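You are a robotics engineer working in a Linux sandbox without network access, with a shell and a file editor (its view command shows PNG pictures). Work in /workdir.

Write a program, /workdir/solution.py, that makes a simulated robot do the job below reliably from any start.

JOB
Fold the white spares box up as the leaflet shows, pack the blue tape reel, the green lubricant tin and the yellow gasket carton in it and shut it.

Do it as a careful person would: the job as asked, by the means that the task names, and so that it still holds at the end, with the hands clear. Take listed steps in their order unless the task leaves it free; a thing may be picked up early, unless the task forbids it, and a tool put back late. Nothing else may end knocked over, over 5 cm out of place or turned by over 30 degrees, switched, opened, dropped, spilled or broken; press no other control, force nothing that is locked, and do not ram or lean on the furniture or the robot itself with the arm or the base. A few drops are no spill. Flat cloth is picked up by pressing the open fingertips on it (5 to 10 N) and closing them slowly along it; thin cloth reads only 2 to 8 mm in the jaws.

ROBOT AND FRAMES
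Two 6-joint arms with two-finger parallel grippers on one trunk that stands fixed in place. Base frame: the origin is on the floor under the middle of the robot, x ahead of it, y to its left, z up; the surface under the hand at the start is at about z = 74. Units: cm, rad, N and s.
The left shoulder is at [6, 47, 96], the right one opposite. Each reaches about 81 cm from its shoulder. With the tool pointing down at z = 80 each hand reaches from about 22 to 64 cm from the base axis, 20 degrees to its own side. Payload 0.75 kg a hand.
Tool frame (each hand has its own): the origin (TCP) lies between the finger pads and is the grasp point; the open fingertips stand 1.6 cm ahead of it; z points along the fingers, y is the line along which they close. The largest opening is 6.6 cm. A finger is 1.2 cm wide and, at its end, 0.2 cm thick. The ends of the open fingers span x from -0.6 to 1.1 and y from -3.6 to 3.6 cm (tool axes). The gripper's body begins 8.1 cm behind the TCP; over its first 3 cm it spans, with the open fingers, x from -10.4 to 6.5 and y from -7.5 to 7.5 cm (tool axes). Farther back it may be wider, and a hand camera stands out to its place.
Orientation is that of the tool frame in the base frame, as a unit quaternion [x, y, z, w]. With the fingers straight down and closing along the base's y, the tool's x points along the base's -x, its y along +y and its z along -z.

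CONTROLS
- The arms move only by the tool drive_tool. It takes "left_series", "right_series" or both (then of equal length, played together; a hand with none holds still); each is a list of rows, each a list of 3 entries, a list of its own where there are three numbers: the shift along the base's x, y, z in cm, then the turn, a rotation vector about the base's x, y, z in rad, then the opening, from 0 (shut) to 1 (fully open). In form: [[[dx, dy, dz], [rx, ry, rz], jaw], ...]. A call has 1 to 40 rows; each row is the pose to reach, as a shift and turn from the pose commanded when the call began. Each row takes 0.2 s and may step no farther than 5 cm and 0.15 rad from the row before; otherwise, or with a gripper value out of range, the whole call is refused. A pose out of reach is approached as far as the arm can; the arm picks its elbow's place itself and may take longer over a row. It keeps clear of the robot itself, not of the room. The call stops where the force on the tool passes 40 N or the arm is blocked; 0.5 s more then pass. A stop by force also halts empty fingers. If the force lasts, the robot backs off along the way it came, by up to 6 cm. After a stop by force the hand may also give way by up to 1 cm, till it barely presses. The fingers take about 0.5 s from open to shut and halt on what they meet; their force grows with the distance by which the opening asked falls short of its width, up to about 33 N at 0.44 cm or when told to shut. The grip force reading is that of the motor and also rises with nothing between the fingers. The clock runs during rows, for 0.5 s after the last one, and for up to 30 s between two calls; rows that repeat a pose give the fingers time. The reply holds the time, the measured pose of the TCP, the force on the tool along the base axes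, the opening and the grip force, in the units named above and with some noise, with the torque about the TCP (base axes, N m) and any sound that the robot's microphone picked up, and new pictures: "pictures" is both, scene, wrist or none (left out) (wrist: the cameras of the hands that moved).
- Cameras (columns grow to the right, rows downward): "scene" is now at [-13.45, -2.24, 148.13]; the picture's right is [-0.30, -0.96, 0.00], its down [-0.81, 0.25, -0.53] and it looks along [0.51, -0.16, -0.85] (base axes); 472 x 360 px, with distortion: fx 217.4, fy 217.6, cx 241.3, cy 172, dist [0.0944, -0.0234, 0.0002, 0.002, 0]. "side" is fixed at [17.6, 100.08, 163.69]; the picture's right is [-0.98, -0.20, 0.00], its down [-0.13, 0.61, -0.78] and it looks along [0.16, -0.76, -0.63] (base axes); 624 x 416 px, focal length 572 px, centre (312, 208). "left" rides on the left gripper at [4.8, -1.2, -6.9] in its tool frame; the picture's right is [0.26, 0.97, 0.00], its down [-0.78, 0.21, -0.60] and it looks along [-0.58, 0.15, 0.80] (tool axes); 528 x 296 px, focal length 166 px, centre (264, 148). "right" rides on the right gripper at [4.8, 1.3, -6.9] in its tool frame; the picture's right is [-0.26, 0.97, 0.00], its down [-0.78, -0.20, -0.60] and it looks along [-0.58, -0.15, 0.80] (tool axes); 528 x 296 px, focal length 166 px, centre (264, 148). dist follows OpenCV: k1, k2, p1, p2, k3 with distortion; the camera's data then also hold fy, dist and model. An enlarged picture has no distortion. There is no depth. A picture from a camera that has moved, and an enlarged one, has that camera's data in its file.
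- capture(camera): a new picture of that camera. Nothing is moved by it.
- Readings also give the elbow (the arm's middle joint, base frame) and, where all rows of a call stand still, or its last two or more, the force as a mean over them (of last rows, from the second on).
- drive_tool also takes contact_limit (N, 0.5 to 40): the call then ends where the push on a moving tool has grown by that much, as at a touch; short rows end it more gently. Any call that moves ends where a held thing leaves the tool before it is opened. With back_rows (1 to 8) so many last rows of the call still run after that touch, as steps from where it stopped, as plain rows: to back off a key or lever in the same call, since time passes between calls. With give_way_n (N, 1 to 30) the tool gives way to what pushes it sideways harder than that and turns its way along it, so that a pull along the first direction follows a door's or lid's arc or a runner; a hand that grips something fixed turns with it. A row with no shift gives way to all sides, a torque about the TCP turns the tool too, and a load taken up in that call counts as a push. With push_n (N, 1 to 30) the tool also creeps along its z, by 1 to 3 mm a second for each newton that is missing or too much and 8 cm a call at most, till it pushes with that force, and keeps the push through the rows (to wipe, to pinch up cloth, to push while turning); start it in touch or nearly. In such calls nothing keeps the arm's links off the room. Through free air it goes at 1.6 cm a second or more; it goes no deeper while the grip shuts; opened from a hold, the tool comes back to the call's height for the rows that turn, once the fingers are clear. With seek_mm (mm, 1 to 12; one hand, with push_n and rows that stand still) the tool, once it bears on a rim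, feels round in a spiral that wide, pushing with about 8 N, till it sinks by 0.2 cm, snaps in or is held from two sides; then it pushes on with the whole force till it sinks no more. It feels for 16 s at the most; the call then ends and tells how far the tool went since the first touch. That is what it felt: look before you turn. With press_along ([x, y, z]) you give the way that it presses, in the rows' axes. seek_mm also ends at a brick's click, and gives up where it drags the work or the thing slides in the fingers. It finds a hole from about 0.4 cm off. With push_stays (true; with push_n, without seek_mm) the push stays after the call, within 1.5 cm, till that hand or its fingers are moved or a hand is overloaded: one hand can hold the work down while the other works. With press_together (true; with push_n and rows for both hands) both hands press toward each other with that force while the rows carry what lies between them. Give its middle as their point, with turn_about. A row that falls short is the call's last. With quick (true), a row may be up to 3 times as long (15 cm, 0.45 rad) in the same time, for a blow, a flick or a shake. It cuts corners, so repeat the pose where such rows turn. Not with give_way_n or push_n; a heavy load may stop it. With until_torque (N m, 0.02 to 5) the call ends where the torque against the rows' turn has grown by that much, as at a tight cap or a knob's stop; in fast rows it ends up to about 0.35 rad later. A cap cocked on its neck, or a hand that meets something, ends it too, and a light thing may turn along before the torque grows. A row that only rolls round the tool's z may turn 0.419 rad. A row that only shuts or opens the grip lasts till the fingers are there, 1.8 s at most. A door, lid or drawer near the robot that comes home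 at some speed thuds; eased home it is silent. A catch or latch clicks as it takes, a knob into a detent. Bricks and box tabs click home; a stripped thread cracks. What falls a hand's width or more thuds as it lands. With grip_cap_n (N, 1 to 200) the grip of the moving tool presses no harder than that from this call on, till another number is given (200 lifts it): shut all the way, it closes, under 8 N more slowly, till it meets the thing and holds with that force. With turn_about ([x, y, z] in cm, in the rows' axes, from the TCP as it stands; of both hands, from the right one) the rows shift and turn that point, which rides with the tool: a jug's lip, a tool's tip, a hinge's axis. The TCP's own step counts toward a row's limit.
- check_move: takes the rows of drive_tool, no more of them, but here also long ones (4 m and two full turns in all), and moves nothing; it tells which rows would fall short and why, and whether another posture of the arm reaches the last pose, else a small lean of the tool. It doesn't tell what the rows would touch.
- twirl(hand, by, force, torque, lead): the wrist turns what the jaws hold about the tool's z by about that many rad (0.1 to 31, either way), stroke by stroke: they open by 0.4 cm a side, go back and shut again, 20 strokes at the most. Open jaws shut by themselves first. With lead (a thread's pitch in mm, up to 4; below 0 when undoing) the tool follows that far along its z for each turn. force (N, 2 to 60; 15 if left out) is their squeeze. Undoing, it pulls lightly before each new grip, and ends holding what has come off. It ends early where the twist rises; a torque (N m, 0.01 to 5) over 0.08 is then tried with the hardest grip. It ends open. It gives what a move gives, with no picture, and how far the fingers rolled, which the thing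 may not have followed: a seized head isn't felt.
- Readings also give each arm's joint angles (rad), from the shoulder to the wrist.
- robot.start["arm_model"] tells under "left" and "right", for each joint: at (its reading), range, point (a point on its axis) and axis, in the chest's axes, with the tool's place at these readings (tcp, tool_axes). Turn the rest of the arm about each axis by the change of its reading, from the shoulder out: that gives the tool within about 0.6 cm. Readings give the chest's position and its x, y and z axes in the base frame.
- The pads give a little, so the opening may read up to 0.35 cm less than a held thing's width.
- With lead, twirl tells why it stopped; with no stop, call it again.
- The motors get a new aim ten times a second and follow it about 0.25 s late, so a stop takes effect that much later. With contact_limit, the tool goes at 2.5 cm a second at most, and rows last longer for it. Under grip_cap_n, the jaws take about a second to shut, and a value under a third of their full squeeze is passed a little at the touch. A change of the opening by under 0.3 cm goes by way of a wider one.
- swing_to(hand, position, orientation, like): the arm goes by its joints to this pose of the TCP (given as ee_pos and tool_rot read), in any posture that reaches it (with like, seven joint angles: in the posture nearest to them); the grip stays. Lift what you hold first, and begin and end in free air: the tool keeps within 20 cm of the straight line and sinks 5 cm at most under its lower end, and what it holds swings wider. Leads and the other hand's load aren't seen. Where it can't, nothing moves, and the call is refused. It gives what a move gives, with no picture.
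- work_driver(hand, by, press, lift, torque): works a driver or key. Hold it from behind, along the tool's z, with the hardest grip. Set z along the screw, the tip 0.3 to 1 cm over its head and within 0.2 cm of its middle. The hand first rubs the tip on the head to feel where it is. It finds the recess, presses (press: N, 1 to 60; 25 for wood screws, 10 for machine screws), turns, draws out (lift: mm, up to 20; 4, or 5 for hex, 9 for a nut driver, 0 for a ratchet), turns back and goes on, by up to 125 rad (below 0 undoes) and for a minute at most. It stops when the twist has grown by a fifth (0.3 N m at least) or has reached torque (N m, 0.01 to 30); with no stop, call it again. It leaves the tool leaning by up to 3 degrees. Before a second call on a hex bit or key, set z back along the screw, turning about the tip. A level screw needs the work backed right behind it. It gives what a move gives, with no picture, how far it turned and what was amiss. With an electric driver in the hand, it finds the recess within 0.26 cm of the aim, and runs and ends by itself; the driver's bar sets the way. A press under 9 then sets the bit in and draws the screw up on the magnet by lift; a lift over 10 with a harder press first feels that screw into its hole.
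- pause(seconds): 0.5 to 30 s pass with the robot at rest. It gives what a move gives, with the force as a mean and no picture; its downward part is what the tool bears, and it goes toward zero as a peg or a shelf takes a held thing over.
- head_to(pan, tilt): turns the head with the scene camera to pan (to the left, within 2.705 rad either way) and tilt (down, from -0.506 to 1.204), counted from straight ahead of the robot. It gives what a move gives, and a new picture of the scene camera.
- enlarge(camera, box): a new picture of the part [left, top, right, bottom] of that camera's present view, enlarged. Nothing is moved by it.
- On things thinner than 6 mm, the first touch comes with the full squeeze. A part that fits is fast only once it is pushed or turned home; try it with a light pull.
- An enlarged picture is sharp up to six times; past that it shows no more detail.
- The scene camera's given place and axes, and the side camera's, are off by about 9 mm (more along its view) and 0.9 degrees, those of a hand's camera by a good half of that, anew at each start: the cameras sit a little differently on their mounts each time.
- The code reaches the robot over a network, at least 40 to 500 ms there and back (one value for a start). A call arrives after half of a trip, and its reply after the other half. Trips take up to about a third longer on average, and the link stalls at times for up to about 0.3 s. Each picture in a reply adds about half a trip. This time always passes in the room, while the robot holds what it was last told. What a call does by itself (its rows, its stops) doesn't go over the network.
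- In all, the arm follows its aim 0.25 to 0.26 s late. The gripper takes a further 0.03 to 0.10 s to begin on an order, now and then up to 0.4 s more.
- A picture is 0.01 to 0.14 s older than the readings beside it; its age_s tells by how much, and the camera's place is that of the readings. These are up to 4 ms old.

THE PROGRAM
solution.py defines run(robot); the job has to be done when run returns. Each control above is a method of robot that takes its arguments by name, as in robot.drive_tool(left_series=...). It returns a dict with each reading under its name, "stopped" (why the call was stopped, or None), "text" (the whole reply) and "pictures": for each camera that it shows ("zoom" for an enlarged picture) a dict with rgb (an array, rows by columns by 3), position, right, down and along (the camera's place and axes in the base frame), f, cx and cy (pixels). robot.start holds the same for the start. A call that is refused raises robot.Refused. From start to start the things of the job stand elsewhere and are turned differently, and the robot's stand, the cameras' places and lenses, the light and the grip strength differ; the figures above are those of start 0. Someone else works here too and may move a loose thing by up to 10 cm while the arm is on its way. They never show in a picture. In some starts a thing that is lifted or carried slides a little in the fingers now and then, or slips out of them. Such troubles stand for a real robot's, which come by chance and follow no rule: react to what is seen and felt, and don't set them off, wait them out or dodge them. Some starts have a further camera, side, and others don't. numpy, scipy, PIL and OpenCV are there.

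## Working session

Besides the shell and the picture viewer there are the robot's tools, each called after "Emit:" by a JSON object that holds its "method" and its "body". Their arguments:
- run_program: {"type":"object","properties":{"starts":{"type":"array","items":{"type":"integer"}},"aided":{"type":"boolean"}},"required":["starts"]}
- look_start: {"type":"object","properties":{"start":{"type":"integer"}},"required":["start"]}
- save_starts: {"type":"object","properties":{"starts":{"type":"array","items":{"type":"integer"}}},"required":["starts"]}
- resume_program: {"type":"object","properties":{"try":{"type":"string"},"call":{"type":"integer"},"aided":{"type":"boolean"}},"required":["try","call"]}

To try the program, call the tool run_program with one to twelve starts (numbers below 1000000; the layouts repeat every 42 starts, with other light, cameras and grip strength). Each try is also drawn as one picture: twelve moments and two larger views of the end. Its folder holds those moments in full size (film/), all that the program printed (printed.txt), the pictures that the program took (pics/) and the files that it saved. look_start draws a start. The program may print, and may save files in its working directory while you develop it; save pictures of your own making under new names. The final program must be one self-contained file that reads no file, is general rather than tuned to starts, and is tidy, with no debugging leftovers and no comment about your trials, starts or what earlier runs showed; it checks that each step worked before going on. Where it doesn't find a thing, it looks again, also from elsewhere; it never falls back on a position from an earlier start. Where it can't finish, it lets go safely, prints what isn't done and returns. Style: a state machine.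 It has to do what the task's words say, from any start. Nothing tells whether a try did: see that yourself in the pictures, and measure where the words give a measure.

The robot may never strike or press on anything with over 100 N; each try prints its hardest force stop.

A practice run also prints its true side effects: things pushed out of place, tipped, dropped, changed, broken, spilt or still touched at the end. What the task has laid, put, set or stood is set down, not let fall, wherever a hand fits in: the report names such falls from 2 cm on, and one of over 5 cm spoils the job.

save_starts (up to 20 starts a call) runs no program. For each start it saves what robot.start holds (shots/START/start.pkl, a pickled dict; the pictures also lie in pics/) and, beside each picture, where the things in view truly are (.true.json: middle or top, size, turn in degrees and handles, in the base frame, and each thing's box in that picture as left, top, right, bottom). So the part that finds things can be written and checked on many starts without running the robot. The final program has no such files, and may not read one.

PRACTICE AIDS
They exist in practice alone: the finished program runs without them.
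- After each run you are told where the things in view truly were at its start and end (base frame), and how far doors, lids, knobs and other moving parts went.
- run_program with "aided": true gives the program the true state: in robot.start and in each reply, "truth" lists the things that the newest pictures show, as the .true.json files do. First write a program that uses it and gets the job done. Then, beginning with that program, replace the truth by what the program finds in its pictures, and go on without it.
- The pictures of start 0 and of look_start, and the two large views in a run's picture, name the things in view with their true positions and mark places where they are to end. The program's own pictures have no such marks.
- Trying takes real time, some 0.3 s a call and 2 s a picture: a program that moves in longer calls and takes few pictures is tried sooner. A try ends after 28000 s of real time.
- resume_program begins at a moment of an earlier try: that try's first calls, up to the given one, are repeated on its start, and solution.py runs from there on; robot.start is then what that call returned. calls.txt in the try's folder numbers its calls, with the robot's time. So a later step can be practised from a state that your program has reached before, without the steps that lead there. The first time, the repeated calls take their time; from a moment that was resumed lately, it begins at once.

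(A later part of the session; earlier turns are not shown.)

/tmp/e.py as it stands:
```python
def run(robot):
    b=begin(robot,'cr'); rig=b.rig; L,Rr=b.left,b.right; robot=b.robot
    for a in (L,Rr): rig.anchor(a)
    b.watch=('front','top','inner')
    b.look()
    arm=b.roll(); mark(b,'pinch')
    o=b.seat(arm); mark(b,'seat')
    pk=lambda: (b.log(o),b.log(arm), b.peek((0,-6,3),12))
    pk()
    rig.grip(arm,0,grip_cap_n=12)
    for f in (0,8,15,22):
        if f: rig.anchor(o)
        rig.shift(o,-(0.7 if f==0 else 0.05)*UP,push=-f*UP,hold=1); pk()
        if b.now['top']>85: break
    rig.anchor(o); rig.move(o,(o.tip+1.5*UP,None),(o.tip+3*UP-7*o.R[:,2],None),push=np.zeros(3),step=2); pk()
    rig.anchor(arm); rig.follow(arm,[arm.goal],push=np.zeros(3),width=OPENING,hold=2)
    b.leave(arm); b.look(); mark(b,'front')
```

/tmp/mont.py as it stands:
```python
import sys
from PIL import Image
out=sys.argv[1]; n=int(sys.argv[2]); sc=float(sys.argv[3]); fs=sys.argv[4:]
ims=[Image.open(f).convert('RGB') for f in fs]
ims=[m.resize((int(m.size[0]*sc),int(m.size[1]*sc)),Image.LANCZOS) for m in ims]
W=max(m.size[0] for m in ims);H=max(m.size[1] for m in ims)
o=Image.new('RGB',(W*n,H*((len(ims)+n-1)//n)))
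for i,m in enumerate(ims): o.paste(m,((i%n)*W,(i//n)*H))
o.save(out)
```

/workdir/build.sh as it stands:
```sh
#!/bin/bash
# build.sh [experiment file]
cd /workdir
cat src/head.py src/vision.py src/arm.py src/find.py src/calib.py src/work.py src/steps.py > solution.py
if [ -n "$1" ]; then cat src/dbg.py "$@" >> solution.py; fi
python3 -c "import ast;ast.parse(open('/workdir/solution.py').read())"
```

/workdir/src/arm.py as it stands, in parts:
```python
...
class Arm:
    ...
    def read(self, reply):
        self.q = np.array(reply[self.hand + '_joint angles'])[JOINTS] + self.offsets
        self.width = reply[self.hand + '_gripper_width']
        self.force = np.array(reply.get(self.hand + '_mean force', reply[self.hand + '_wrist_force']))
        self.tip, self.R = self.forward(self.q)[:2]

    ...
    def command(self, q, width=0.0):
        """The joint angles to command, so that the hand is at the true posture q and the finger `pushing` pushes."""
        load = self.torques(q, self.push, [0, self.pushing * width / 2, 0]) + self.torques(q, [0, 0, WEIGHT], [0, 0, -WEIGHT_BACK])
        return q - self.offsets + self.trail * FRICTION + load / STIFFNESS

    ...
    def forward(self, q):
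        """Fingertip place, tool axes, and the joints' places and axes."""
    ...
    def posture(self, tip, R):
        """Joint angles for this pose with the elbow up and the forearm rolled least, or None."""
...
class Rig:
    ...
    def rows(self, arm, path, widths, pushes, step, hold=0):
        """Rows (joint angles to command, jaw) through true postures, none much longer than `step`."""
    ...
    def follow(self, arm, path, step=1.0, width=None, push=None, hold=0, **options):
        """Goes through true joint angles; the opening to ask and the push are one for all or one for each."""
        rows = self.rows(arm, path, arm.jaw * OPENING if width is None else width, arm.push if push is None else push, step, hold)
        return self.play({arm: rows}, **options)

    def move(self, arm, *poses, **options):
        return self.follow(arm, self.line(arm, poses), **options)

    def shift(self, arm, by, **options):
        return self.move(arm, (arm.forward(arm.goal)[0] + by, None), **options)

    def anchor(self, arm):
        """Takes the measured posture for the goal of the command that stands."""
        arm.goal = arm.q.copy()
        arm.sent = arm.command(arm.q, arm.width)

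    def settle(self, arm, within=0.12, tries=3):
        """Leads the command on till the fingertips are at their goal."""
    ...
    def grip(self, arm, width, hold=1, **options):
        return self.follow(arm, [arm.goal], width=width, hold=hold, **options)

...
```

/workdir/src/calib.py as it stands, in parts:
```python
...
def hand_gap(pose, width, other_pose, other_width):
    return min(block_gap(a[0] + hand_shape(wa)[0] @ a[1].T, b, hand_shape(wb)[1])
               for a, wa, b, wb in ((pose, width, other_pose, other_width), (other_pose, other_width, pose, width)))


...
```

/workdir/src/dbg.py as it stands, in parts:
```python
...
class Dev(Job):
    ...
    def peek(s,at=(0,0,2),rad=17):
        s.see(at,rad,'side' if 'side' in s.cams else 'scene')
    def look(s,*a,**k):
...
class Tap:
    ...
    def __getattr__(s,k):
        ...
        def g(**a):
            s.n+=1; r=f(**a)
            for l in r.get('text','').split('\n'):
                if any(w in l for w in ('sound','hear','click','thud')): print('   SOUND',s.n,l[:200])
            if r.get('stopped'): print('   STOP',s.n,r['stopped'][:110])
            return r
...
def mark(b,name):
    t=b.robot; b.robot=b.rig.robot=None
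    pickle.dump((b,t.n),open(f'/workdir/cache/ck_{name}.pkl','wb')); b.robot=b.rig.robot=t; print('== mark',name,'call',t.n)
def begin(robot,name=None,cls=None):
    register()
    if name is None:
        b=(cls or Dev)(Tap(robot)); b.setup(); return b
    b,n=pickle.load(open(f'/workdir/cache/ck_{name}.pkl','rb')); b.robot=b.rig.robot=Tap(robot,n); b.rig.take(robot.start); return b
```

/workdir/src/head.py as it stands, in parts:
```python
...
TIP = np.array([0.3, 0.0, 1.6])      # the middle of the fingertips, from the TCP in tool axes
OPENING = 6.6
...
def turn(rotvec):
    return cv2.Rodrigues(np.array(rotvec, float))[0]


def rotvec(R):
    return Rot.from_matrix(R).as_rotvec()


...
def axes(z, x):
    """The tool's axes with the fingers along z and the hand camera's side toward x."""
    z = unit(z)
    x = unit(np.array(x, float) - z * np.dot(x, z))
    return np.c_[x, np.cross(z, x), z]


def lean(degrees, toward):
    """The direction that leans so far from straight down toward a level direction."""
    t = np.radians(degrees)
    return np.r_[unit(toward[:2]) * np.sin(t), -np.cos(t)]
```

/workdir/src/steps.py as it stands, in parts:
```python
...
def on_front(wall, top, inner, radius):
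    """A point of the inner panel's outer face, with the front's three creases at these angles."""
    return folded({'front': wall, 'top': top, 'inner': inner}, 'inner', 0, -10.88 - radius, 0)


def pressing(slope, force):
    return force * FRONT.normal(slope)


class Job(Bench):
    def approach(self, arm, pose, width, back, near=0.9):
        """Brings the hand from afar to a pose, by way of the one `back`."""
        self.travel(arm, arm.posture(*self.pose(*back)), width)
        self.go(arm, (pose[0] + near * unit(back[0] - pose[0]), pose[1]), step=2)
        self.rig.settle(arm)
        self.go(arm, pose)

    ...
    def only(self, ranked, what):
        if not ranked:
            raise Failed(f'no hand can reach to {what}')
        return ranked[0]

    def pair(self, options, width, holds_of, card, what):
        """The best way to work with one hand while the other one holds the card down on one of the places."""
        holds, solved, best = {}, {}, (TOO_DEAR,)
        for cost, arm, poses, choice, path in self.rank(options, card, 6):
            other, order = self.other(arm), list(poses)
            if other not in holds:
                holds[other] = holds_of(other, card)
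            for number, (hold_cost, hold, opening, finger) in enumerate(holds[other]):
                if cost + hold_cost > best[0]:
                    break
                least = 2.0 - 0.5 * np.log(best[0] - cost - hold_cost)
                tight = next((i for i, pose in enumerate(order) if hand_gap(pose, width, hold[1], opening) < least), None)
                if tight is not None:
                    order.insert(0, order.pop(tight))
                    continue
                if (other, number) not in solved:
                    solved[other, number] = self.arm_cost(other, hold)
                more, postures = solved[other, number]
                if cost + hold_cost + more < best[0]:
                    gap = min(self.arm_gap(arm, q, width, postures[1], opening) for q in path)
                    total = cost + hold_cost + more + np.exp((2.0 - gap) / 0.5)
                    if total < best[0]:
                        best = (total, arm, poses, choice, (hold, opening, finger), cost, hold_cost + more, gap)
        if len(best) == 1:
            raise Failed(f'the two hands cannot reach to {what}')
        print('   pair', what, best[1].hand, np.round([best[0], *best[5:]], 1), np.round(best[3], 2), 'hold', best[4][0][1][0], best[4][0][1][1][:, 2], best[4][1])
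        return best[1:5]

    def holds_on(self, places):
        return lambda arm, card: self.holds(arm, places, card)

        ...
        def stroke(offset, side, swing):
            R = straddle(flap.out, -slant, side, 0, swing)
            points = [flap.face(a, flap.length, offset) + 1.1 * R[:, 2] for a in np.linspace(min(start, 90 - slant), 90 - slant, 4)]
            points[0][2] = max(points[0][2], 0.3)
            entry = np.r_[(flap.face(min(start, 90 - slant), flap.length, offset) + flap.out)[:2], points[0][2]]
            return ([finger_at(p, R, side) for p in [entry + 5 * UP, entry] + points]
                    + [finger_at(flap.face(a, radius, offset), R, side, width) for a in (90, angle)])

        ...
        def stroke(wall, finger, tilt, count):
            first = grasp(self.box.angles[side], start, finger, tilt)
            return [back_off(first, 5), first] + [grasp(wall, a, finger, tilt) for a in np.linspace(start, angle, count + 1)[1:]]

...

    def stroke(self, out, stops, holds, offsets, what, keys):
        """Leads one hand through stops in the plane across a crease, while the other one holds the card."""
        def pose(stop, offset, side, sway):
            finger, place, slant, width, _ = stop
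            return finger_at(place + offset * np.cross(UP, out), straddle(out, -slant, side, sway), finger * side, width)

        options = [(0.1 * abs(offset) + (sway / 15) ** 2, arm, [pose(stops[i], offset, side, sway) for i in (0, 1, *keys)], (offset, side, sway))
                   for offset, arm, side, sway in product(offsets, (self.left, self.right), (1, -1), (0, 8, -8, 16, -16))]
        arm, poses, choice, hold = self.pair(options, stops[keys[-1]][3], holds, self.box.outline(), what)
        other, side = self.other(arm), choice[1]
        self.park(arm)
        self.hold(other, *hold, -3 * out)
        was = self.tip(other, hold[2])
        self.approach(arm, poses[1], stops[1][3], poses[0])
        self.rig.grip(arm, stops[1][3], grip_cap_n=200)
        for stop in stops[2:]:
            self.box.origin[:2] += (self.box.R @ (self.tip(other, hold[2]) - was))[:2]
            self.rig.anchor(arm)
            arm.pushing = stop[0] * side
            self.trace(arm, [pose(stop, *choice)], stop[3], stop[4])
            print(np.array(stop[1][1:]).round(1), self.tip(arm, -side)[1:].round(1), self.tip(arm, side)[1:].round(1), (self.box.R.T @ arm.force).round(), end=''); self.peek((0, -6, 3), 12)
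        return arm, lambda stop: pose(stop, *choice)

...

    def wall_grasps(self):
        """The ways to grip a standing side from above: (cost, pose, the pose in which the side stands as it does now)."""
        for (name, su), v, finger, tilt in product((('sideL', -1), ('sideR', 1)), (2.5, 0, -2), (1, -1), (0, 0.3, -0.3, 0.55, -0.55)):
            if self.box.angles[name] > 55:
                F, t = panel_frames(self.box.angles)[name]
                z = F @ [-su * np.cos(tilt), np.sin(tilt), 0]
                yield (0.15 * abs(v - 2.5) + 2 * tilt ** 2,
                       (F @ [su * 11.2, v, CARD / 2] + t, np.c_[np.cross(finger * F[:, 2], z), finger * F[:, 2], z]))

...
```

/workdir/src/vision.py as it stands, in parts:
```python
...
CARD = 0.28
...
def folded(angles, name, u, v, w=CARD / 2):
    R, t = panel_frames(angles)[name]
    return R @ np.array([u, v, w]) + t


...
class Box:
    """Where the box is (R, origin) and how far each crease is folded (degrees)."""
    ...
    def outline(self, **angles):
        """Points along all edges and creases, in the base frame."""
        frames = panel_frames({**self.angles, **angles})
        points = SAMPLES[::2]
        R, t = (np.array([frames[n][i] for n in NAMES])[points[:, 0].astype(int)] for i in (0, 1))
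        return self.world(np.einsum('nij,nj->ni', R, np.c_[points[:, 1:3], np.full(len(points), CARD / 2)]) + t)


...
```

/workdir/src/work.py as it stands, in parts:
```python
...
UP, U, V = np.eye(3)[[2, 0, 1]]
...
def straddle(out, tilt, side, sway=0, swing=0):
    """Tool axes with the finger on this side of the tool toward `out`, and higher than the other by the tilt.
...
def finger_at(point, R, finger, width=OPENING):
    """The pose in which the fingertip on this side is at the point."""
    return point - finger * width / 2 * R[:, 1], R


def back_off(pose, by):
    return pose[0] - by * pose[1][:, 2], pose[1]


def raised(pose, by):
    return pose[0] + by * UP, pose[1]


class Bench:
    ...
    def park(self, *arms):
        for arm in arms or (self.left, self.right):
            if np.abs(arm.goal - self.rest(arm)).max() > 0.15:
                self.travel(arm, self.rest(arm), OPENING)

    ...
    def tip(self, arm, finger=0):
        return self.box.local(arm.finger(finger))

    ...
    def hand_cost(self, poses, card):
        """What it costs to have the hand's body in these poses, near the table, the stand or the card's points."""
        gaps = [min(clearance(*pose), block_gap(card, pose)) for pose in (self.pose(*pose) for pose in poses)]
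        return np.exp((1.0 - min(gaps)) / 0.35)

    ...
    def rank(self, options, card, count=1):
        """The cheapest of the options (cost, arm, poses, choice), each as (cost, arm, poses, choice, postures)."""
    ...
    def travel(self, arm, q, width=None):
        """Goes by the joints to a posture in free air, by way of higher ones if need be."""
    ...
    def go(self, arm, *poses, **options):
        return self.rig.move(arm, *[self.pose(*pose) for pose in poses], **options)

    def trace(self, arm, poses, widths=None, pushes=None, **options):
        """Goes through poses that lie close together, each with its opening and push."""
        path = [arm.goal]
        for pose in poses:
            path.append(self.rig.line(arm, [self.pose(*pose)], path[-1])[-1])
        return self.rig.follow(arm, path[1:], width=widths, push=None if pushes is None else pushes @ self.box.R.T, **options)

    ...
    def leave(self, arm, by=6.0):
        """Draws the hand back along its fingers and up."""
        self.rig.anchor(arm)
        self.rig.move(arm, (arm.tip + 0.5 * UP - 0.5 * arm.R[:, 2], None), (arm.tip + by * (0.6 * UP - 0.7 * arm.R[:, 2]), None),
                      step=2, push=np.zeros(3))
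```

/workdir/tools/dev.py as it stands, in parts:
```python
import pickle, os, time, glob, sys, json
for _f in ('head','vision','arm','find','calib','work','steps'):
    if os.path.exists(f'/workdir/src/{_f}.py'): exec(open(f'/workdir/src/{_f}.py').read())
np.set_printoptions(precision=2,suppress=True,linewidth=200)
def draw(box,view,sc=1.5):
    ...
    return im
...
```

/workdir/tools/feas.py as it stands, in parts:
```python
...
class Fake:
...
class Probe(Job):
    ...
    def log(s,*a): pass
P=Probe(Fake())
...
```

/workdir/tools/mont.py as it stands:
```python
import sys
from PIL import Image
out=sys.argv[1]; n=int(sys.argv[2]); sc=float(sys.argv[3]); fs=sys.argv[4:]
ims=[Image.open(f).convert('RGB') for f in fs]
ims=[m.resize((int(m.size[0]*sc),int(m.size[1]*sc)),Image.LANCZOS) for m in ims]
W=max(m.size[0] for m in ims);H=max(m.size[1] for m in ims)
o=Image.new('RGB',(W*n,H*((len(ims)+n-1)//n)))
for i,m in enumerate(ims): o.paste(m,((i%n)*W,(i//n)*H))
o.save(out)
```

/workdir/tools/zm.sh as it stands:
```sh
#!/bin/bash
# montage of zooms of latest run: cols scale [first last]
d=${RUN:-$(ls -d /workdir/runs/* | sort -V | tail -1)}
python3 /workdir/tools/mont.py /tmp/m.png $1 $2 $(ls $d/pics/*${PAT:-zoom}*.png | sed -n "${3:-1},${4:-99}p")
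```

```bash
cd /workdir; python3 - <<'E'
import re
s=open('src/steps.py').read()
a=s.index("    def stroke(self, out, stops"); b=s.index("    def wall_grasps")
new='''    def stroke(self, out, stops, holds, offsets, what, keys, sways=(0, 8, -8, 16, -16), last=None):
        """Leads one hand through stops in the plane across a crease, while the other one holds the card."""
        def pose(stop, offset, side, sway):
            finger, place, slant, width, _ = stop
            return finger_at(place + offset * np.cross(UP, out), straddle(out, -slant, side, side * sway), finger * side, width)

        options = [(0.1 * abs(offset) + (sway / 15) ** 2, arm, [pose(stops[i], offset, side, sway) for i in (0, 1, *keys)], (offset, side, sway))
                   for offset, arm, side, sway in product(offsets, (self.left, self.right), (1, -1), sways)]
        arm, poses, choice, hold = self.pair(options, stops[keys[-1]][3], holds, self.box.outline(), what)
        other, side = self.other(arm), choice[1]
        self.park(arm)
        self.hold(other, *hold, -3 * out)
        was = self.tip(other, hold[2])
        self.approach(arm, poses[1], stops[1][3], poses[0])
        self.rig.grip(arm, stops[1][3], grip_cap_n=200)
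        for stop in stops[2:last]:
            self.box.origin[:2] += (self.box.R @ (self.tip(other, hold[2]) - was))[:2]
            self.rig.anchor(arm)
            arm.pushing = stop[0] * side
            self.trace(arm, [pose(stop, *choice)], stop[3], stop[4])
            print(np.array(stop[1][1:]).round(1), self.tip(arm, -side)[1:].round(1), self.tip(arm, side)[1:].round(1), (self.box.R.T @ arm.force).round(), end=''); self.peek((0, -6, 3), 12)
        return arm, lambda stop: pose(stop, *choice)

    def crease_front(self):
        """Scoops the front wall up against a finger of the holding hand and bends its inner panel over."""
        def holds(arm, card):
            options = []
            for u, tilt, side, sway in product((0, 1.2, -1.2), (30, 36, 42), (1, -1), (0, 10, -10, 20, -20)):
                pose = finger_at(np.array([u, -5.25, CARD + 0.1]), straddle(-V, tilt, side, sway), -side, 2.8)
                options.append((0.1 * abs(tilt - 36) + (sway / 15) ** 2 + self.hand_cost([pose], card), [back_off(raised(pose, 3), 4), pose], 2.8, -side))
            return sorted(options, key=lambda o: o[0])

        edge = folded(self.box.angles, 'inner', 0, -14.92, 0)
        low = edge * [1, 1, 0] + max(0.45, edge[2] - 1.2) * UP
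        stops = [(1, place, 45, OPENING, 0 * V) for place in (low - V + 6 * UP, low - V, low + 0.9 * V)]
        stops += [(1, on_front(wall, top, 20, radius), 45, width, pressing(wall + top + 20, force))
                  for wall, top, radius, width, force in ((5, 5, 2.7, OPENING, 1), (20, 10, 1.8, OPENING, 2), (42, 12, 1.0, 4.8, 3), (45, 30, 1.1, 4.8, 6),
                                                          (45, 50, 1.3, 4.8, 6), (45, 68, 1.6, 4.8, 5))]
        stops += [(1, on_front(30, 25, 15, 2.7), 45, OPENING, 0 * V)]
        arm, _ = self.stroke(-V, stops, holds, (4, -4, 5.5, -5.5), 'crease the front wall', (5, 8))
        self.leave(arm)
        self.leave(self.other(arm))

    def roll(self):
        """Pushes the front wall up, rolls its inner panel over the ears and pinches the two together."""
        def on_wall(angle, radius):
            return folded({'front': angle}, 'front', 0, -5.91 - radius, 0)

        wall = self.box.angles['front']
        low = on_wall(wall, 3.4) * [1, 1, 0] + max(0.4, on_wall(wall, 3.4)[2] - 0.5) * UP
        entry = low - 3 * V
        stops = [(1, place, 45, OPENING, 0 * V) for place in (entry + 6 * UP - 3 * V, entry, low)]
        stops += [(1, on_wall(angle, 3.3), 45, OPENING, pressing(angle, 2)) for angle in (max(wall, 35), 60, 84)]
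        stops += [(1, on_wall(45, 3.0), 45, OPENING, 0 * V), (1, np.array([0, -17.5, 2.0]), 45, OPENING, 0 * V)]
        top, inner = self.box.angles['top'], self.box.angles['inner']
        first = on_front(46, top, inner, 2.6)
        stops += [(-1, first - 2 * V, 50, 4.2, 0 * V), (-1, first, 50, 4.2, V)]
        stops += [(-1, on_front(*angles, 2.6), 50, 4.2, pressing(sum(angles), 3)) for angles in ((58, 38, 20), (70, 48, 28))]
        for angles, radius, height, down in (((80, 40, 55), 2.6, 2.6, 3), ((84, 30, 87), 2.8, 2.2, 5), ((85, 25, 112), 3.1, 1.8, 7)):
            place = on_front(*angles, radius)
            span = place - on_wall(angles[0], height)
            stops.append((-1, place, max(10, np.degrees(np.arctan2(span[2], span[1]))), np.linalg.norm(span), np.array([0, 0.5, -down])))
        stops += [(-1, np.array([0, v, 1.9]), slant, width, -2 * UP) for v, slant, width in ((-3.7, 8, 2.4), (-4.4, 0, 1.7), (-5.1, 0, 0.95))]
        places = [(0.6 * v + 0.3 * abs(u - 5), np.array([u, v, CARD])) for u in (2, 3.5, 5) for v in (1, 2.2, 3.4)]
        arm, pose = self.stroke(-V, stops, self.holds_on(places), (6.5,), 'roll the front wall', (5, 14, 17, 12), (0, 8), 15)
        self.rig.anchor(arm)
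        self.rig.follow(arm, [arm.goal], push=np.zeros(3))
        self.leave(self.other(arm), 10)
        for stop, ask in zip(stops[15:], (2.4, 1.7, 0)):
            self.rig.anchor(arm)
            self.trace(arm, [pose(stop)], ask, stop[4], hold=1); self.log(arm); self.peek((0, -6, 3), 12)
        self.box.origin += self.box.R @ V * (self.tip(arm)[1] + 5.6)
        self.box.angles.update(front=90, top=60, inner=120, sideL=88, sideR=88, earFL=90, earFR=90)
        return arm

    def seat(self, arm):
        """While this hand pinches the double wall, the other one presses the tabs into their slots."""
        other, pinch = self.other(arm), (self.tip(arm), self.box.R.T @ arm.R)
        end, presses = -np.sign(pinch[0][0]), []
        for u, slant, swing, side in product((8, 6.5), (15, 25, 35), (90, 70, 50), (1, -1)):
            z = lean(slant, turn(UP * np.radians(-end * swing)) @ -V)
            press = (np.array([end * u, -5.35, 5.2]), axes(z, side * np.cross(z, UP)))
            presses.append((np.exp((2.0 - hand_gap(press, 0.0, pinch, 1.0)) / 0.5) + 3 * np.cos(np.radians(swing)) + 0.5 * (u - 6.5),
                            other, [raised(press, 4), press], None))
        cost, _, poses, _, _ = self.only(self.rank(presses, self.box.outline()), 'press the front wall home')
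        print('   seat', round(cost, 1), poses[1][0], poses[1][1][:, 2])
        self.approach(other, poses[1], 0, poses[0], near=0.5)
        return other

'''
open('src/steps.py','w').write(s[:a]+new+s[b:])
E
cat > /tmp/t.py <<'E'
exec(open('/workdir/tools/feas.py').read())
for side in (1,-1): print(straddle(-V,0,side,side*8)[:,2], straddle(-V,0,side,8)[:,2])
print(cost(lambda p:p.roll(),32.8,4.4,2,sideL=85,sideR=85,earFL=85,earFR=85,earBL=85,earBR=85,front=22,top=9,inner=36))
E
python3 /tmp/t.py
```

```text
[ 0.14  0.   -0.99] [ 0.14  0.   -0.99]
[-0.14  0.   -0.99] [ 0.14  0.   -0.99]
12.8r
```

```bash
cd /workdir; sed -i 's/straddle(out, -slant, side, side \* sway)/straddle(out, -slant, side, sway)/; s/(5, 14, 17, 12), (0, 8), 15)/(5, 14, 17, 12), (0, -6), 15)/' src/steps.py
cat > /tmp/t.py <<'E'
exec(open('/workdir/tools/feas.py').read())
P.box=Box([32.8,4.4,74.05],np.radians(2),dict(sideL=85,sideR=85,earFL=85,earFR=85,earBL=85,earBR=85,front=22,top=9,inner=36))
class Q(Probe):
    def pair(s,*a):
        Job.pair(s,*a); raise Stop
q=Q(Fake()); q.box=P.box
try: q.roll()
except Stop: pass
E
python3 /tmp/t.py
```

```text
   pair roll the front wall right [12.8  2.5 10.2  3. ] [ 6.5 -1.   0. ] hold [2.   3.4  0.43] [ 0.38 -0.55 -0.74] 1.0
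```

```bash
cd /workdir; python3 - <<'E'
s=open('src/steps.py').read()
s=s.replace("def pair(self, options, width, holds_of, card, what):","def pair(self, options, width, holds_of, card, what, together=None):")
s=s.replace("other, order = self.other(arm), list(poses)","other, order = self.other(arm), poses[:together]")
s=s.replace("postures[1], opening) for q in path)","postures[1], opening) for q in path[:together])")
s=s.replace("[pose(stops[i], offset, side, sway) for i in (0, 1, *keys)], (offset, side, sway))","[pose(stops[i], offset, side, sway) for i in (0, 1, *keys, -1)], (offset, side, sway))")
s=s.replace("self.pair(options, stops[keys[-1]][3], holds, self.box.outline(), what)","self.pair(options, stops[keys[-1]][3], holds, self.box.outline(), what, -1)")
s=s.replace("(5, 14, 17, 12), (0, -6), 15)","(5, 14, 12), (0, -6), 15)")
s=s.replace("for u in (2, 3.5, 5) for v in (1, 2.2, 3.4)]","for u in (0, 2, 3.5, 5) for v in (1, 2.2, 3.4)]")
open('src/steps.py','w').write(s)
E
python3 /tmp/t.py; ./build.sh /tmp/e.py
```

```text
   pair roll the front wall right [6.1 2.6 3.  2.3] [ 6.5 -1.   0. ] hold [0.   1.   0.43] [-0.14 -0.51 -0.85] 5.0
```

Emit:
{"method": "resume_program", "body": {"try": "047_start31", "call": 276, "aided": true}}

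```text
start 31: the program ran to its end; ended at 748 s after 70 calls; force stops 0; side effects: none; picture: runs/061_start31/film.png
truly, at the start (base frame, cm): white spares box middle [33.6, -0.5, 74.1], turned -74.0 degrees; blue tape reel middle [49.9, -18.2, 74.8], turned -95.0 degrees; white spares box inside top [33.7, -0.5, 74.3], turned -74.0 degrees; green lubricant tin middle [34.8, -20.5, 74.9], turned -124.0 degrees; yellow gasket carton middle [58.3, -18.8, 74.9], turned 120.0 degrees; black diffuser middle [36.1, -34.2, 75.2], turned -90.0 degrees; black diffuser middle [27.3, -34.2, 75.2], turned -90.0 degrees; black diffuser middle [44.9, -34.2, 75.2], turned -90.0 degrees; white spares box back wall middle [41.3, 1.8, 74.1], turned to -0.0 degrees (shut 90.0, open 0.0); white spares box left side middle [30.4, 10.3, 74.1], turned to 0.0 degrees (shut 90.0, open 0.0); white spares box left back ear middle [38.1, 12.6, 74.1], turned to 0.0 degrees (shut 90.0, open 0.0); cream impeller middle [36.1, -43.0, 75.0], turned -73.0 degrees; white spares box front wall middle [25.8, -2.8, 74.1], turned to -0.0 degrees (shut 90.0, open 0.0); white spares box left front ear middle [22.4, 8.0, 74.1], turned to -0.0 degrees (shut 90.0, open 0.0); white spares box wall top middle [23.4, -3.5, 74.1], turned to -0.0 degrees (shut 90.0, open 0.0); cream impeller middle [27.3, -43.0, 75.0], turned -90.0 degrees
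truly, at the end (base frame, cm): white spares box middle [32.6, 4.2, 74.1], turned 2.0 degrees; blue tape reel middle [49.9, -18.2, 74.8], turned -95.0 degrees; white spares box inside top [32.6, 4.4, 74.3], turned 2.0 degrees; green lubricant tin middle [34.8, -20.5, 74.9], turned -124.0 degrees; white spares box right front ear middle [39.3, -1.2, 76.4], turned to 88.5 degrees (shut 90.0, open 0.0); white spares box right side middle [41.8, 4.5, 76.3], turned to 87.9 degrees (shut 90.0, open 0.0); white spares box inner wall middle [32.8, -2.4, 79.0], turned to 73.3 degrees (shut 90.0, open 0.0); white spares box front wall middle [32.8, -3.0, 75.9], turned to 52.3 degrees (shut 90.0, open 0.0); white spares box wall top middle [32.9, -4.3, 77.9], turned to 33.3 degrees (shut 90.0, open 0.0); white spares box right back ear middle [39.2, 10.2, 76.4], turned to 85.9 degrees (shut 90.0, open 0.0); white spares box left front ear middle [26.2, -1.7, 76.4], turned to 88.4 degrees (shut 90.0, open 0.0); white spares box back wall middle [32.3, 12.3, 74.1], turned to 0.0 degrees (shut 90.0, open 0.0); white spares box left side middle [23.3, 3.9, 76.3], turned to 87.9 degrees (shut 90.0, open 0.0); white spares box left back ear middle [25.5, 10.2, 76.4], turned to 74.0 degrees (shut 90.0, open 0.0); white spares box right lid wing middle [42.3, 20.4, 74.2], turned to 0.1 degrees (shut 90.0, open 0.0); white spares box lid middle [32.0, 19.8, 74.2], turned to 0.0 degrees (shut 90.0, open 0.0)
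truly, parts that move: white spares box back wall turns from 90 (shut) to 0 (open) degrees: -0 at the start, -0.1 to 0.3 on the way, 0 at the end; white spares box left side turns from 90 (shut) to 0 (open) degrees: 0 at the start, 0 to 87.9 on the way, 87.9 at the end; white spares box left back ear turns from 90 (shut) to 0 (open) degrees: 0 at the start, 0 to 74 on the way, 74 at the end; white spares box front wall turns from 90 (shut) to 0 (open) degrees: -0 at the start, -0 to 90.7 on the way, 52.3 at the end; white spares box left front ear turns from 90 (shut) to 0 (open) degrees: -0 at the start, -0 to 92.3 on the way, 88.4 at the end; white spares box wall top turns from 90 (shut) to 0 (open) degrees: -0 at the start, -0 to 59.4 on the way, 33.3 at the end; white spares box inner wall turns from 90 (shut) to 0 (open) degrees: 35.7 at the start, 29.7 to 125.8 on the way, 73.3 at the end; white spares box right front ear turns from 90 (shut) to 0 (open) degrees: 84.4 at the start, 84.4 to 93.5 on the way, 88.5 at the end
 [-6.4  2.2] [-6. -4.  8.]   see ([32.8, 4.3, 74.1], 3.0, 0) sideL 81 front 90.7 top 21.1 inner 95.1
[-3.7  3.1] [-3.5  3.3] [-6.2  2.1] [-5. -4. 12.]   see ([32.8, 4.3, 74.1], 3.0, 0) front 90.7 top 21.9 inner 106.6
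   STOP 317 stopped in row 2 (right hand): the held thing left the tool; the commanded pose is now the measured one
 r [ 6.68 -6.25  1.73] [ 6.68 -3.81  2.06] goal [ 6.5  -4.89  1.73] F [-5. -6.  5.] w 2.47 ff 3.1
   see ([32.9, 4.3, 74.1], 3.0, 0) sideL 85 earFR 90 earFL 90 front 89.8 top 26.0 inner 120.5
 r [ 6.64 -6.25  1.88] [ 6.64 -4.26  1.89] goal [ 6.5  -5.25  1.9 ] F [-5. -7.  4.] w 1.99 ff 8.6
   see ([32.8, 4.2, 74.2], 3.0, 0) front 90.5 top 30.0 inner 125.7
 r [ 6.65 -6.24  1.89] [ 6.65 -4.72  1.89] goal [ 6.5  -5.58  1.9 ] F [7. 9. 2.] w 1.52 ff 19.5
   see ([32.8, 4.2, 74.2], 3.0, 0) front 90.6 top 39.7 inner 125.4
== mark pinch call 324
   seat 3.4 [-8.   -5.35  5.2 ] [ 0.26 -0.   -0.97]
   travel via 3 0.5 0.2
== mark seat call 331
 l [-5.9  -8.33 19.51] goal [-8.   -5.35  5.2 ] F [-0.  1.  2.] w 0.01 ff 18.2
 r [ 6.5  -6.16  1.77] [ 6.5  -5.35  1.77] goal [ 6.5 -5.7  1.9] F [4. 4. 0.] w 0.81 ff 22.7
   see ([32.6, 4.5, 74.2], 3.0, 1) sideL 88 front 90.6 top 58.6 inner 120.6
 l [-5.83 -8.31 19.52] goal [-8.   -5.34  4.5 ] F [-0.  2.  1.] w 0.01 ff 17.9
 r [ 6.47 -6.13  1.75] [ 6.46 -5.3   1.74] goal [ 6.5 -5.7  1.9] F [7. 6. 1.] w 0.83 ff 12.1
   see ([32.6, 4.5, 74.2], 3.0, 0) front 90.6 top 59.1 inner 120.2
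 l [-5.83 -8.31 19.52] goal [-5.83 -8.31 19.47] F [-1.  2.  0.] w 0.01 ff 17.9
 r [ 6.44 -6.16  1.75] [ 6.44 -5.33  1.74] goal [ 6.5 -5.7  1.9] F [1. 2. 0.] w 0.83 ff 12.1
   see ([32.6, 4.4, 74.2], 3.0, 0) front 90.6 top 59.2 inner 120.1
 l [-5.83 -8.31 19.52] goal [-5.83 -8.31 19.47] F [0. 0. 2.] w 0.01 ff 17.9
 r [ 6.41 -6.2   1.75] [ 6.41 -5.37  1.74] goal [ 6.5 -5.7  1.9] F [1. 0. 1.] w 0.83 ff 12.3
   see ([32.6, 4.4, 74.2], 3.0, 0) front 90.6 top 59.3 inner 120.0
 l [-5.83 -8.31 19.52] goal [-5.83 -8.31 19.47] F [1. 0. 1.] w 0.01 ff 17.2
 r [ 6.41 -6.2   1.75] [ 6.41 -5.37  1.74] goal [ 6.5 -5.7  1.9] F [1. 2. 0.] w 0.83 ff 12.0
   see ([32.6, 4.4, 74.2], 3.0, 0) front 90.6 top 59.3 inner 120.0
 l [-4.03 -8.99 23.03] goal [-7.47 -7.93 29.32] F [ 1. -1. -4.] w 0.01 ff 18.0
 r [ 6.41 -6.2   1.75] [ 6.41 -5.37  1.74] goal [ 6.5 -5.7  1.9] F [1. 1. 0.] w 0.83 ff 12.2
   see ([32.6, 4.4, 74.2], 3.0, 0) front 90.6 top 59.4 inner 119.9
   see ([32.6, 4.2, 74.1], 2.0, 0) front 52.3 top 33.3 inner 73.3
== mark front call 346
```

```bash
cd /workdir; ls runs/061_start31 | head; grep -n "" runs/061_start31/calls.txt | tail -26 | cut -c1-260; tools/zm.sh 2 0.7 14 17
```

```text
calls.txt
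film
film.png
look277.pkl
look346.pkl
pics
printed.txt
solution.py
321:321 721.1 s drive_tool
322:322 721.2 s enlarge
323:323 722.4 s drive_tool
324:324 722.6 s enlarge
325:325 731.7 s drive_tool
326:326 733.1 s drive_tool
327:327 734.1 s drive_tool
328:328 735.0 s drive_tool
329:329 735.9 s drive_tool
330:330 736.8 s drive_tool
331:331 737.9 s drive_tool
332:332 738.1 s enlarge
333:333 739.3 s drive_tool
334:334 740.1 s drive_tool
335:335 740.3 s enlarge
336:336 741.3 s drive_tool
337:337 741.5 s enlarge
338:338 742.4 s drive_tool
339:339 742.6 s enlarge
340:340 743.6 s drive_tool
341:341 743.8 s enlarge
342:342 745.2 s drive_tool
343:343 745.4 s enlarge
344:344 746.7 s drive_tool
345:345 747.6 s drive_tool
346:346 747.8 s enlarge
```

View /workdir/runs/061_start31/film.png

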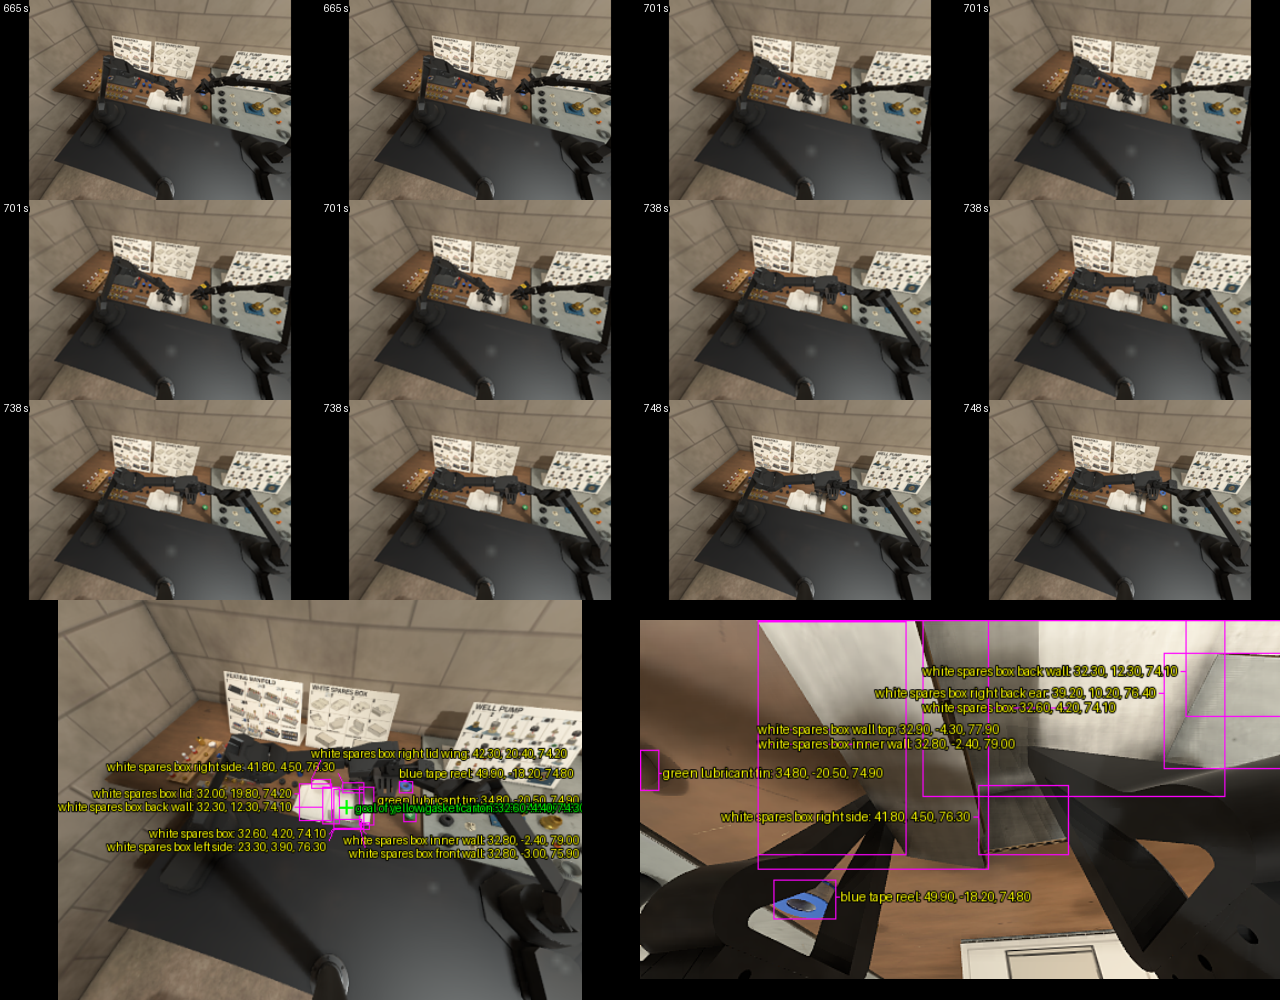

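```bash
cd /workdir; cat > /tmp/e.py <<'E'
def run(robot):
    b=begin(robot,'pinch'); rig=b.rig; L,Rr=b.left,b.right; robot=b.robot
    for a in (L,Rr): rig.anchor(a)
    b.watch=('front','top','inner')
    b.log(L); b.log(Rr)
    pinch=(b.tip(Rr),b.box.R.T@Rr.R); print(pinch[1])
    def chk(poses):
        tip0,R0=L.forward(L.sent)[:2]; rows=[]
        for p in poses:
            q=L.posture(*b.pose(*p))
            if q is None: return 'noik'
            tip,R=L.forward(L.command(q))[:2]
            rows.append([(tip-tip0-(R-R0)@TIP).tolist(),rotvec(R@R0.T).tolist(),0.0])
        return robot.check_move(left_series=rows)['text'][:330].replace('\n',' | ')
    for u,slant,swing,side in ((8,15,90,-1),(8,15,90,1),(8,25,90,-1),(8,25,50,-1),(8,35,50,-1),(8,35,20,-1),(8,45,20,-1)):
        z = lean(slant, turn(UP * np.radians(swing)) @ -V)
        p=(np.array([-u, -5.35, 5.2]), axes(z, side * np.cross(z, UP)))
        print(u,slant,swing,side,round(hand_gap(p,0.0,pinch,1.0),1),chk([back_off(p,8),p]))
E
./build.sh /tmp/e.py
```

```text
(no output)
```

Emit:
{"method": "resume_program", "body": {"try": "061_start31", "call": 324, "aided": true}}

```text
start 31: the program ran to its end; ended at 724 s after 6 calls; force stops 0; side effects: spares box front is still touched; spares box inner is still touched; picture: runs/062_start31/film.png
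truly, at the start (base frame, cm): white spares box middle [33.6, -0.5, 74.1], turned -74.0 degrees; blue tape reel middle [49.9, -18.2, 74.8], turned -95.0 degrees; white spares box inside top [33.7, -0.5, 74.3], turned -74.0 degrees; green lubricant tin middle [34.8, -20.5, 74.9], turned -124.0 degrees; yellow gasket carton middle [58.3, -18.8, 74.9], turned 120.0 degrees; black diffuser middle [36.1, -34.2, 75.2], turned -90.0 degrees; black diffuser middle [27.3, -34.2, 75.2], turned -90.0 degrees; black diffuser middle [44.9, -34.2, 75.2], turned -90.0 degrees; white spares box back wall middle [41.3, 1.8, 74.1], turned to -0.0 degrees (shut 90.0, open 0.0); white spares box left side middle [30.4, 10.3, 74.1], turned to 0.0 degrees (shut 90.0, open 0.0); white spares box left back ear middle [38.1, 12.6, 74.1], turned to 0.0 degrees (shut 90.0, open 0.0); cream impeller middle [36.1, -43.0, 75.0], turned -73.0 degrees; white spares box front wall middle [25.8, -2.8, 74.1], turned to -0.0 degrees (shut 90.0, open 0.0); white spares box left front ear middle [22.4, 8.0, 74.1], turned to -0.0 degrees (shut 90.0, open 0.0); white spares box wall top middle [23.4, -3.5, 74.1], turned to -0.0 degrees (shut 90.0, open 0.0); cream impeller middle [27.3, -43.0, 75.0], turned -90.0 degrees
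truly, at the end (base frame, cm): white spares box middle [32.9, 4.3, 74.3], turned 1.0 degrees; blue tape reel middle [49.9, -18.2, 74.8], turned -95.0 degrees; white spares box inside top [32.9, 4.5, 74.5], turned 1.0 degrees; green lubricant tin middle [34.8, -20.5, 74.9], turned -124.0 degrees; white spares box right front ear middle [39.5, -1.2, 76.5], turned to 89.9 degrees (shut 90.0, open 0.0); white spares box right side middle [42.1, 4.4, 76.5], turned to 88.0 degrees (shut 90.0, open 0.0); white spares box inner wall middle [33.0, -0.7, 76.9], turned to 126.1 degrees (shut 90.0, open 0.0); white spares box wall top middle [33.0, -1.4, 78.8], turned to 42.7 degrees (shut 90.0, open 0.0); white spares box front wall middle [33.0, -1.6, 76.4], turned to 90.6 degrees (shut 90.0, open 0.0); white spares box right back ear middle [39.6, 10.1, 76.7], turned to 85.9 degrees (shut 90.0, open 0.0); white spares box left front ear middle [26.5, -1.4, 76.5], turned to 89.9 degrees (shut 90.0, open 0.0); white spares box back wall middle [32.8, 12.4, 74.5], turned to -0.2 degrees (shut 90.0, open 0.0); white spares box left side middle [23.7, 4.2, 76.5], turned to 87.3 degrees (shut 90.0, open 0.0); white spares box left back ear middle [25.9, 10.4, 76.7], turned to 74.0 degrees (shut 90.0, open 0.0); white spares box lid middle [32.7, 20.0, 74.7], turned to 0.4 degrees (shut 90.0, open 0.0); white spares box right lid wing middle [43.0, 20.3, 74.8], turned to 0.2 degrees (shut 90.0, open 0.0)
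truly, parts that move: white spares box back wall turns from 90 (shut) to 0 (open) degrees: -0 at the start, -0.2 to 0.3 on the way, -0.2 at the end; white spares box left side turns from 90 (shut) to 0 (open) degrees: 0 at the start, 0 to 87.3 on the way, 87.3 at the end; white spares box left back ear turns from 90 (shut) to 0 (open) degrees: 0 at the start, 0 to 74 on the way, 74 at the end; white spares box front wall turns from 90 (shut) to 0 (open) degrees: -0 at the start, -0 to 90.7 on the way, 90.6 at the end; white spares box left front ear turns from 90 (shut) to 0 (open) degrees: -0 at the start, -0 to 92.3 on the way, 89.9 at the end; white spares box wall top turns from 90 (shut) to 0 (open) degrees: -0 at the start, -0 to 42.7 on the way, 42.7 at the end; white spares box inner wall turns from 90 (shut) to 0 (open) degrees: 35.7 at the start, 29.7 to 128.3 on the way, 126.1 at the end; white spares box right front ear turns from 90 (shut) to 0 (open) degrees: 84.4 at the start, 84.4 to 93.5 on the way, 89.9 at the end
 l [ 5.24  1.98 15.86] [ 0.38  3.05 15.62] goal [ 2.81  2.51 15.74] F [-1.  1. -0.] w 4.98 ff 0.1
 r [ 6.7  -6.76  1.97] [ 6.75 -5.1   2.  ] goal [ 6.72 -5.93  1.98] F [ 6.  9. -3.] w 1.66 ff 15.5
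[[-1.    0.03 -0.01]
 [ 0.03  1.    0.02]
 [ 0.01  0.02 -1.  ]]
8 15 90 -1 2.4 left hand would fall short: row 1, 2 (row 1: the arm would meet the other arm; short by 11.1 cm and 2.094 rad; another posture of the arm reaches the last pose)
8 15 90 1 2.4 noik
8 25 90 -1 4.4 left hand would fall short: row 1, 2 (row 1: the arm would meet the other arm; short by 12.2 cm and 2.164 rad; another posture of the arm reaches the last pose)
8 25 50 -1 3.8 left hand would fall short: row 1, 2 (row 1: joint 6 at its end (1 is at the shoulder); short by 8.6 cm and 1.466 rad; another posture of the arm reaches the last pose)
8 35 50 -1 5.5 left hand would fall short: row 1, 2 (row 1: joint 6 at its end (1 is at the shoulder); short by 6.9 cm and 1.117 rad; no clear posture reaches the last pose from here; it does with the tool turned by [0.14, 0.209, 0.0] rad about the base axes)
8 35 20 -1 3.6 left hand would fall short: row 1, 2 (row 1: joint 6 at its end (1 is at the shoulder); short by 4.6 cm and 0.698 rad; another posture of the arm reaches the last pose)
8 45 20 -1 5.2 every row is in reach
```

```bash
cd /workdir; python3 - <<'E'
s=open('src/dbg.py').read()
s=s.replace("if any(w in l for w in ('sound','hear','click','thud'))","if k!='check_move' and any(w in l for w in ('sound','hear','click','thud','short','reach','meet'))")
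open('src/dbg.py','w').write(s)
s=open('src/steps.py').read()
s=s.replace("other, [raised(press, 4), press], None))","other, [(press[0] + 4 * UP + 8 * V, press[1]), raised(press, 2), press], None))")
s=s.replace("""        print('   seat', round(cost, 1), poses[1][0], poses[1][1][:, 2])
        self.approach(other, poses[1], 0, poses[0], near=0.5)""","""        print('   seat', round(cost, 1), poses[1][0], poses[1][1][:, 2])
        self.park(other)
        self.travel(other, other.posture(*self.pose(*poses[0])), 0)
        self.go(other, poses[1], raised(poses[2], 0.5), step=2)
        self.rig.settle(other)
        self.go(other, poses[2])""")
open('src/steps.py','w').write(s)
E
cat > /tmp/e.py <<'E'
def run(robot):
    b=begin(robot,'pinch'); rig=b.rig; L,Rr=b.left,b.right; robot=b.robot
    for a in (L,Rr): rig.anchor(a)
    b.watch=('front','top','inner'); arm=Rr
    rig.grip(arm,0,hold=2)
    o=b.seat(arm); mark(b,'seat')
    pk=lambda: (b.log(o),b.log(arm), b.peek((0,-6,3),12))
    pk()
    if b.tip(o)[2]>6: return
    rig.grip(arm,0,grip_cap_n=12)
    for f in (0,8,15,22):
        if f: rig.anchor(o)
        rig.shift(o,-(0.7 if f==0 else 0.05)*UP,push=-f*UP,hold=1); pk()
        if b.now['top']>85: break
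    rig.anchor(o); rig.move(o,(o.tip+1.5*UP,None),(o.tip+3*UP+7*V,None),push=np.zeros(3),step=2); pk()
    rig.anchor(arm); rig.follow(arm,[arm.goal],push=np.zeros(3),width=OPENING,hold=2)
    b.leave(arm); b.look(); mark(b,'front')
E
./build.sh /tmp/e.py
```

```text
(no output)
```

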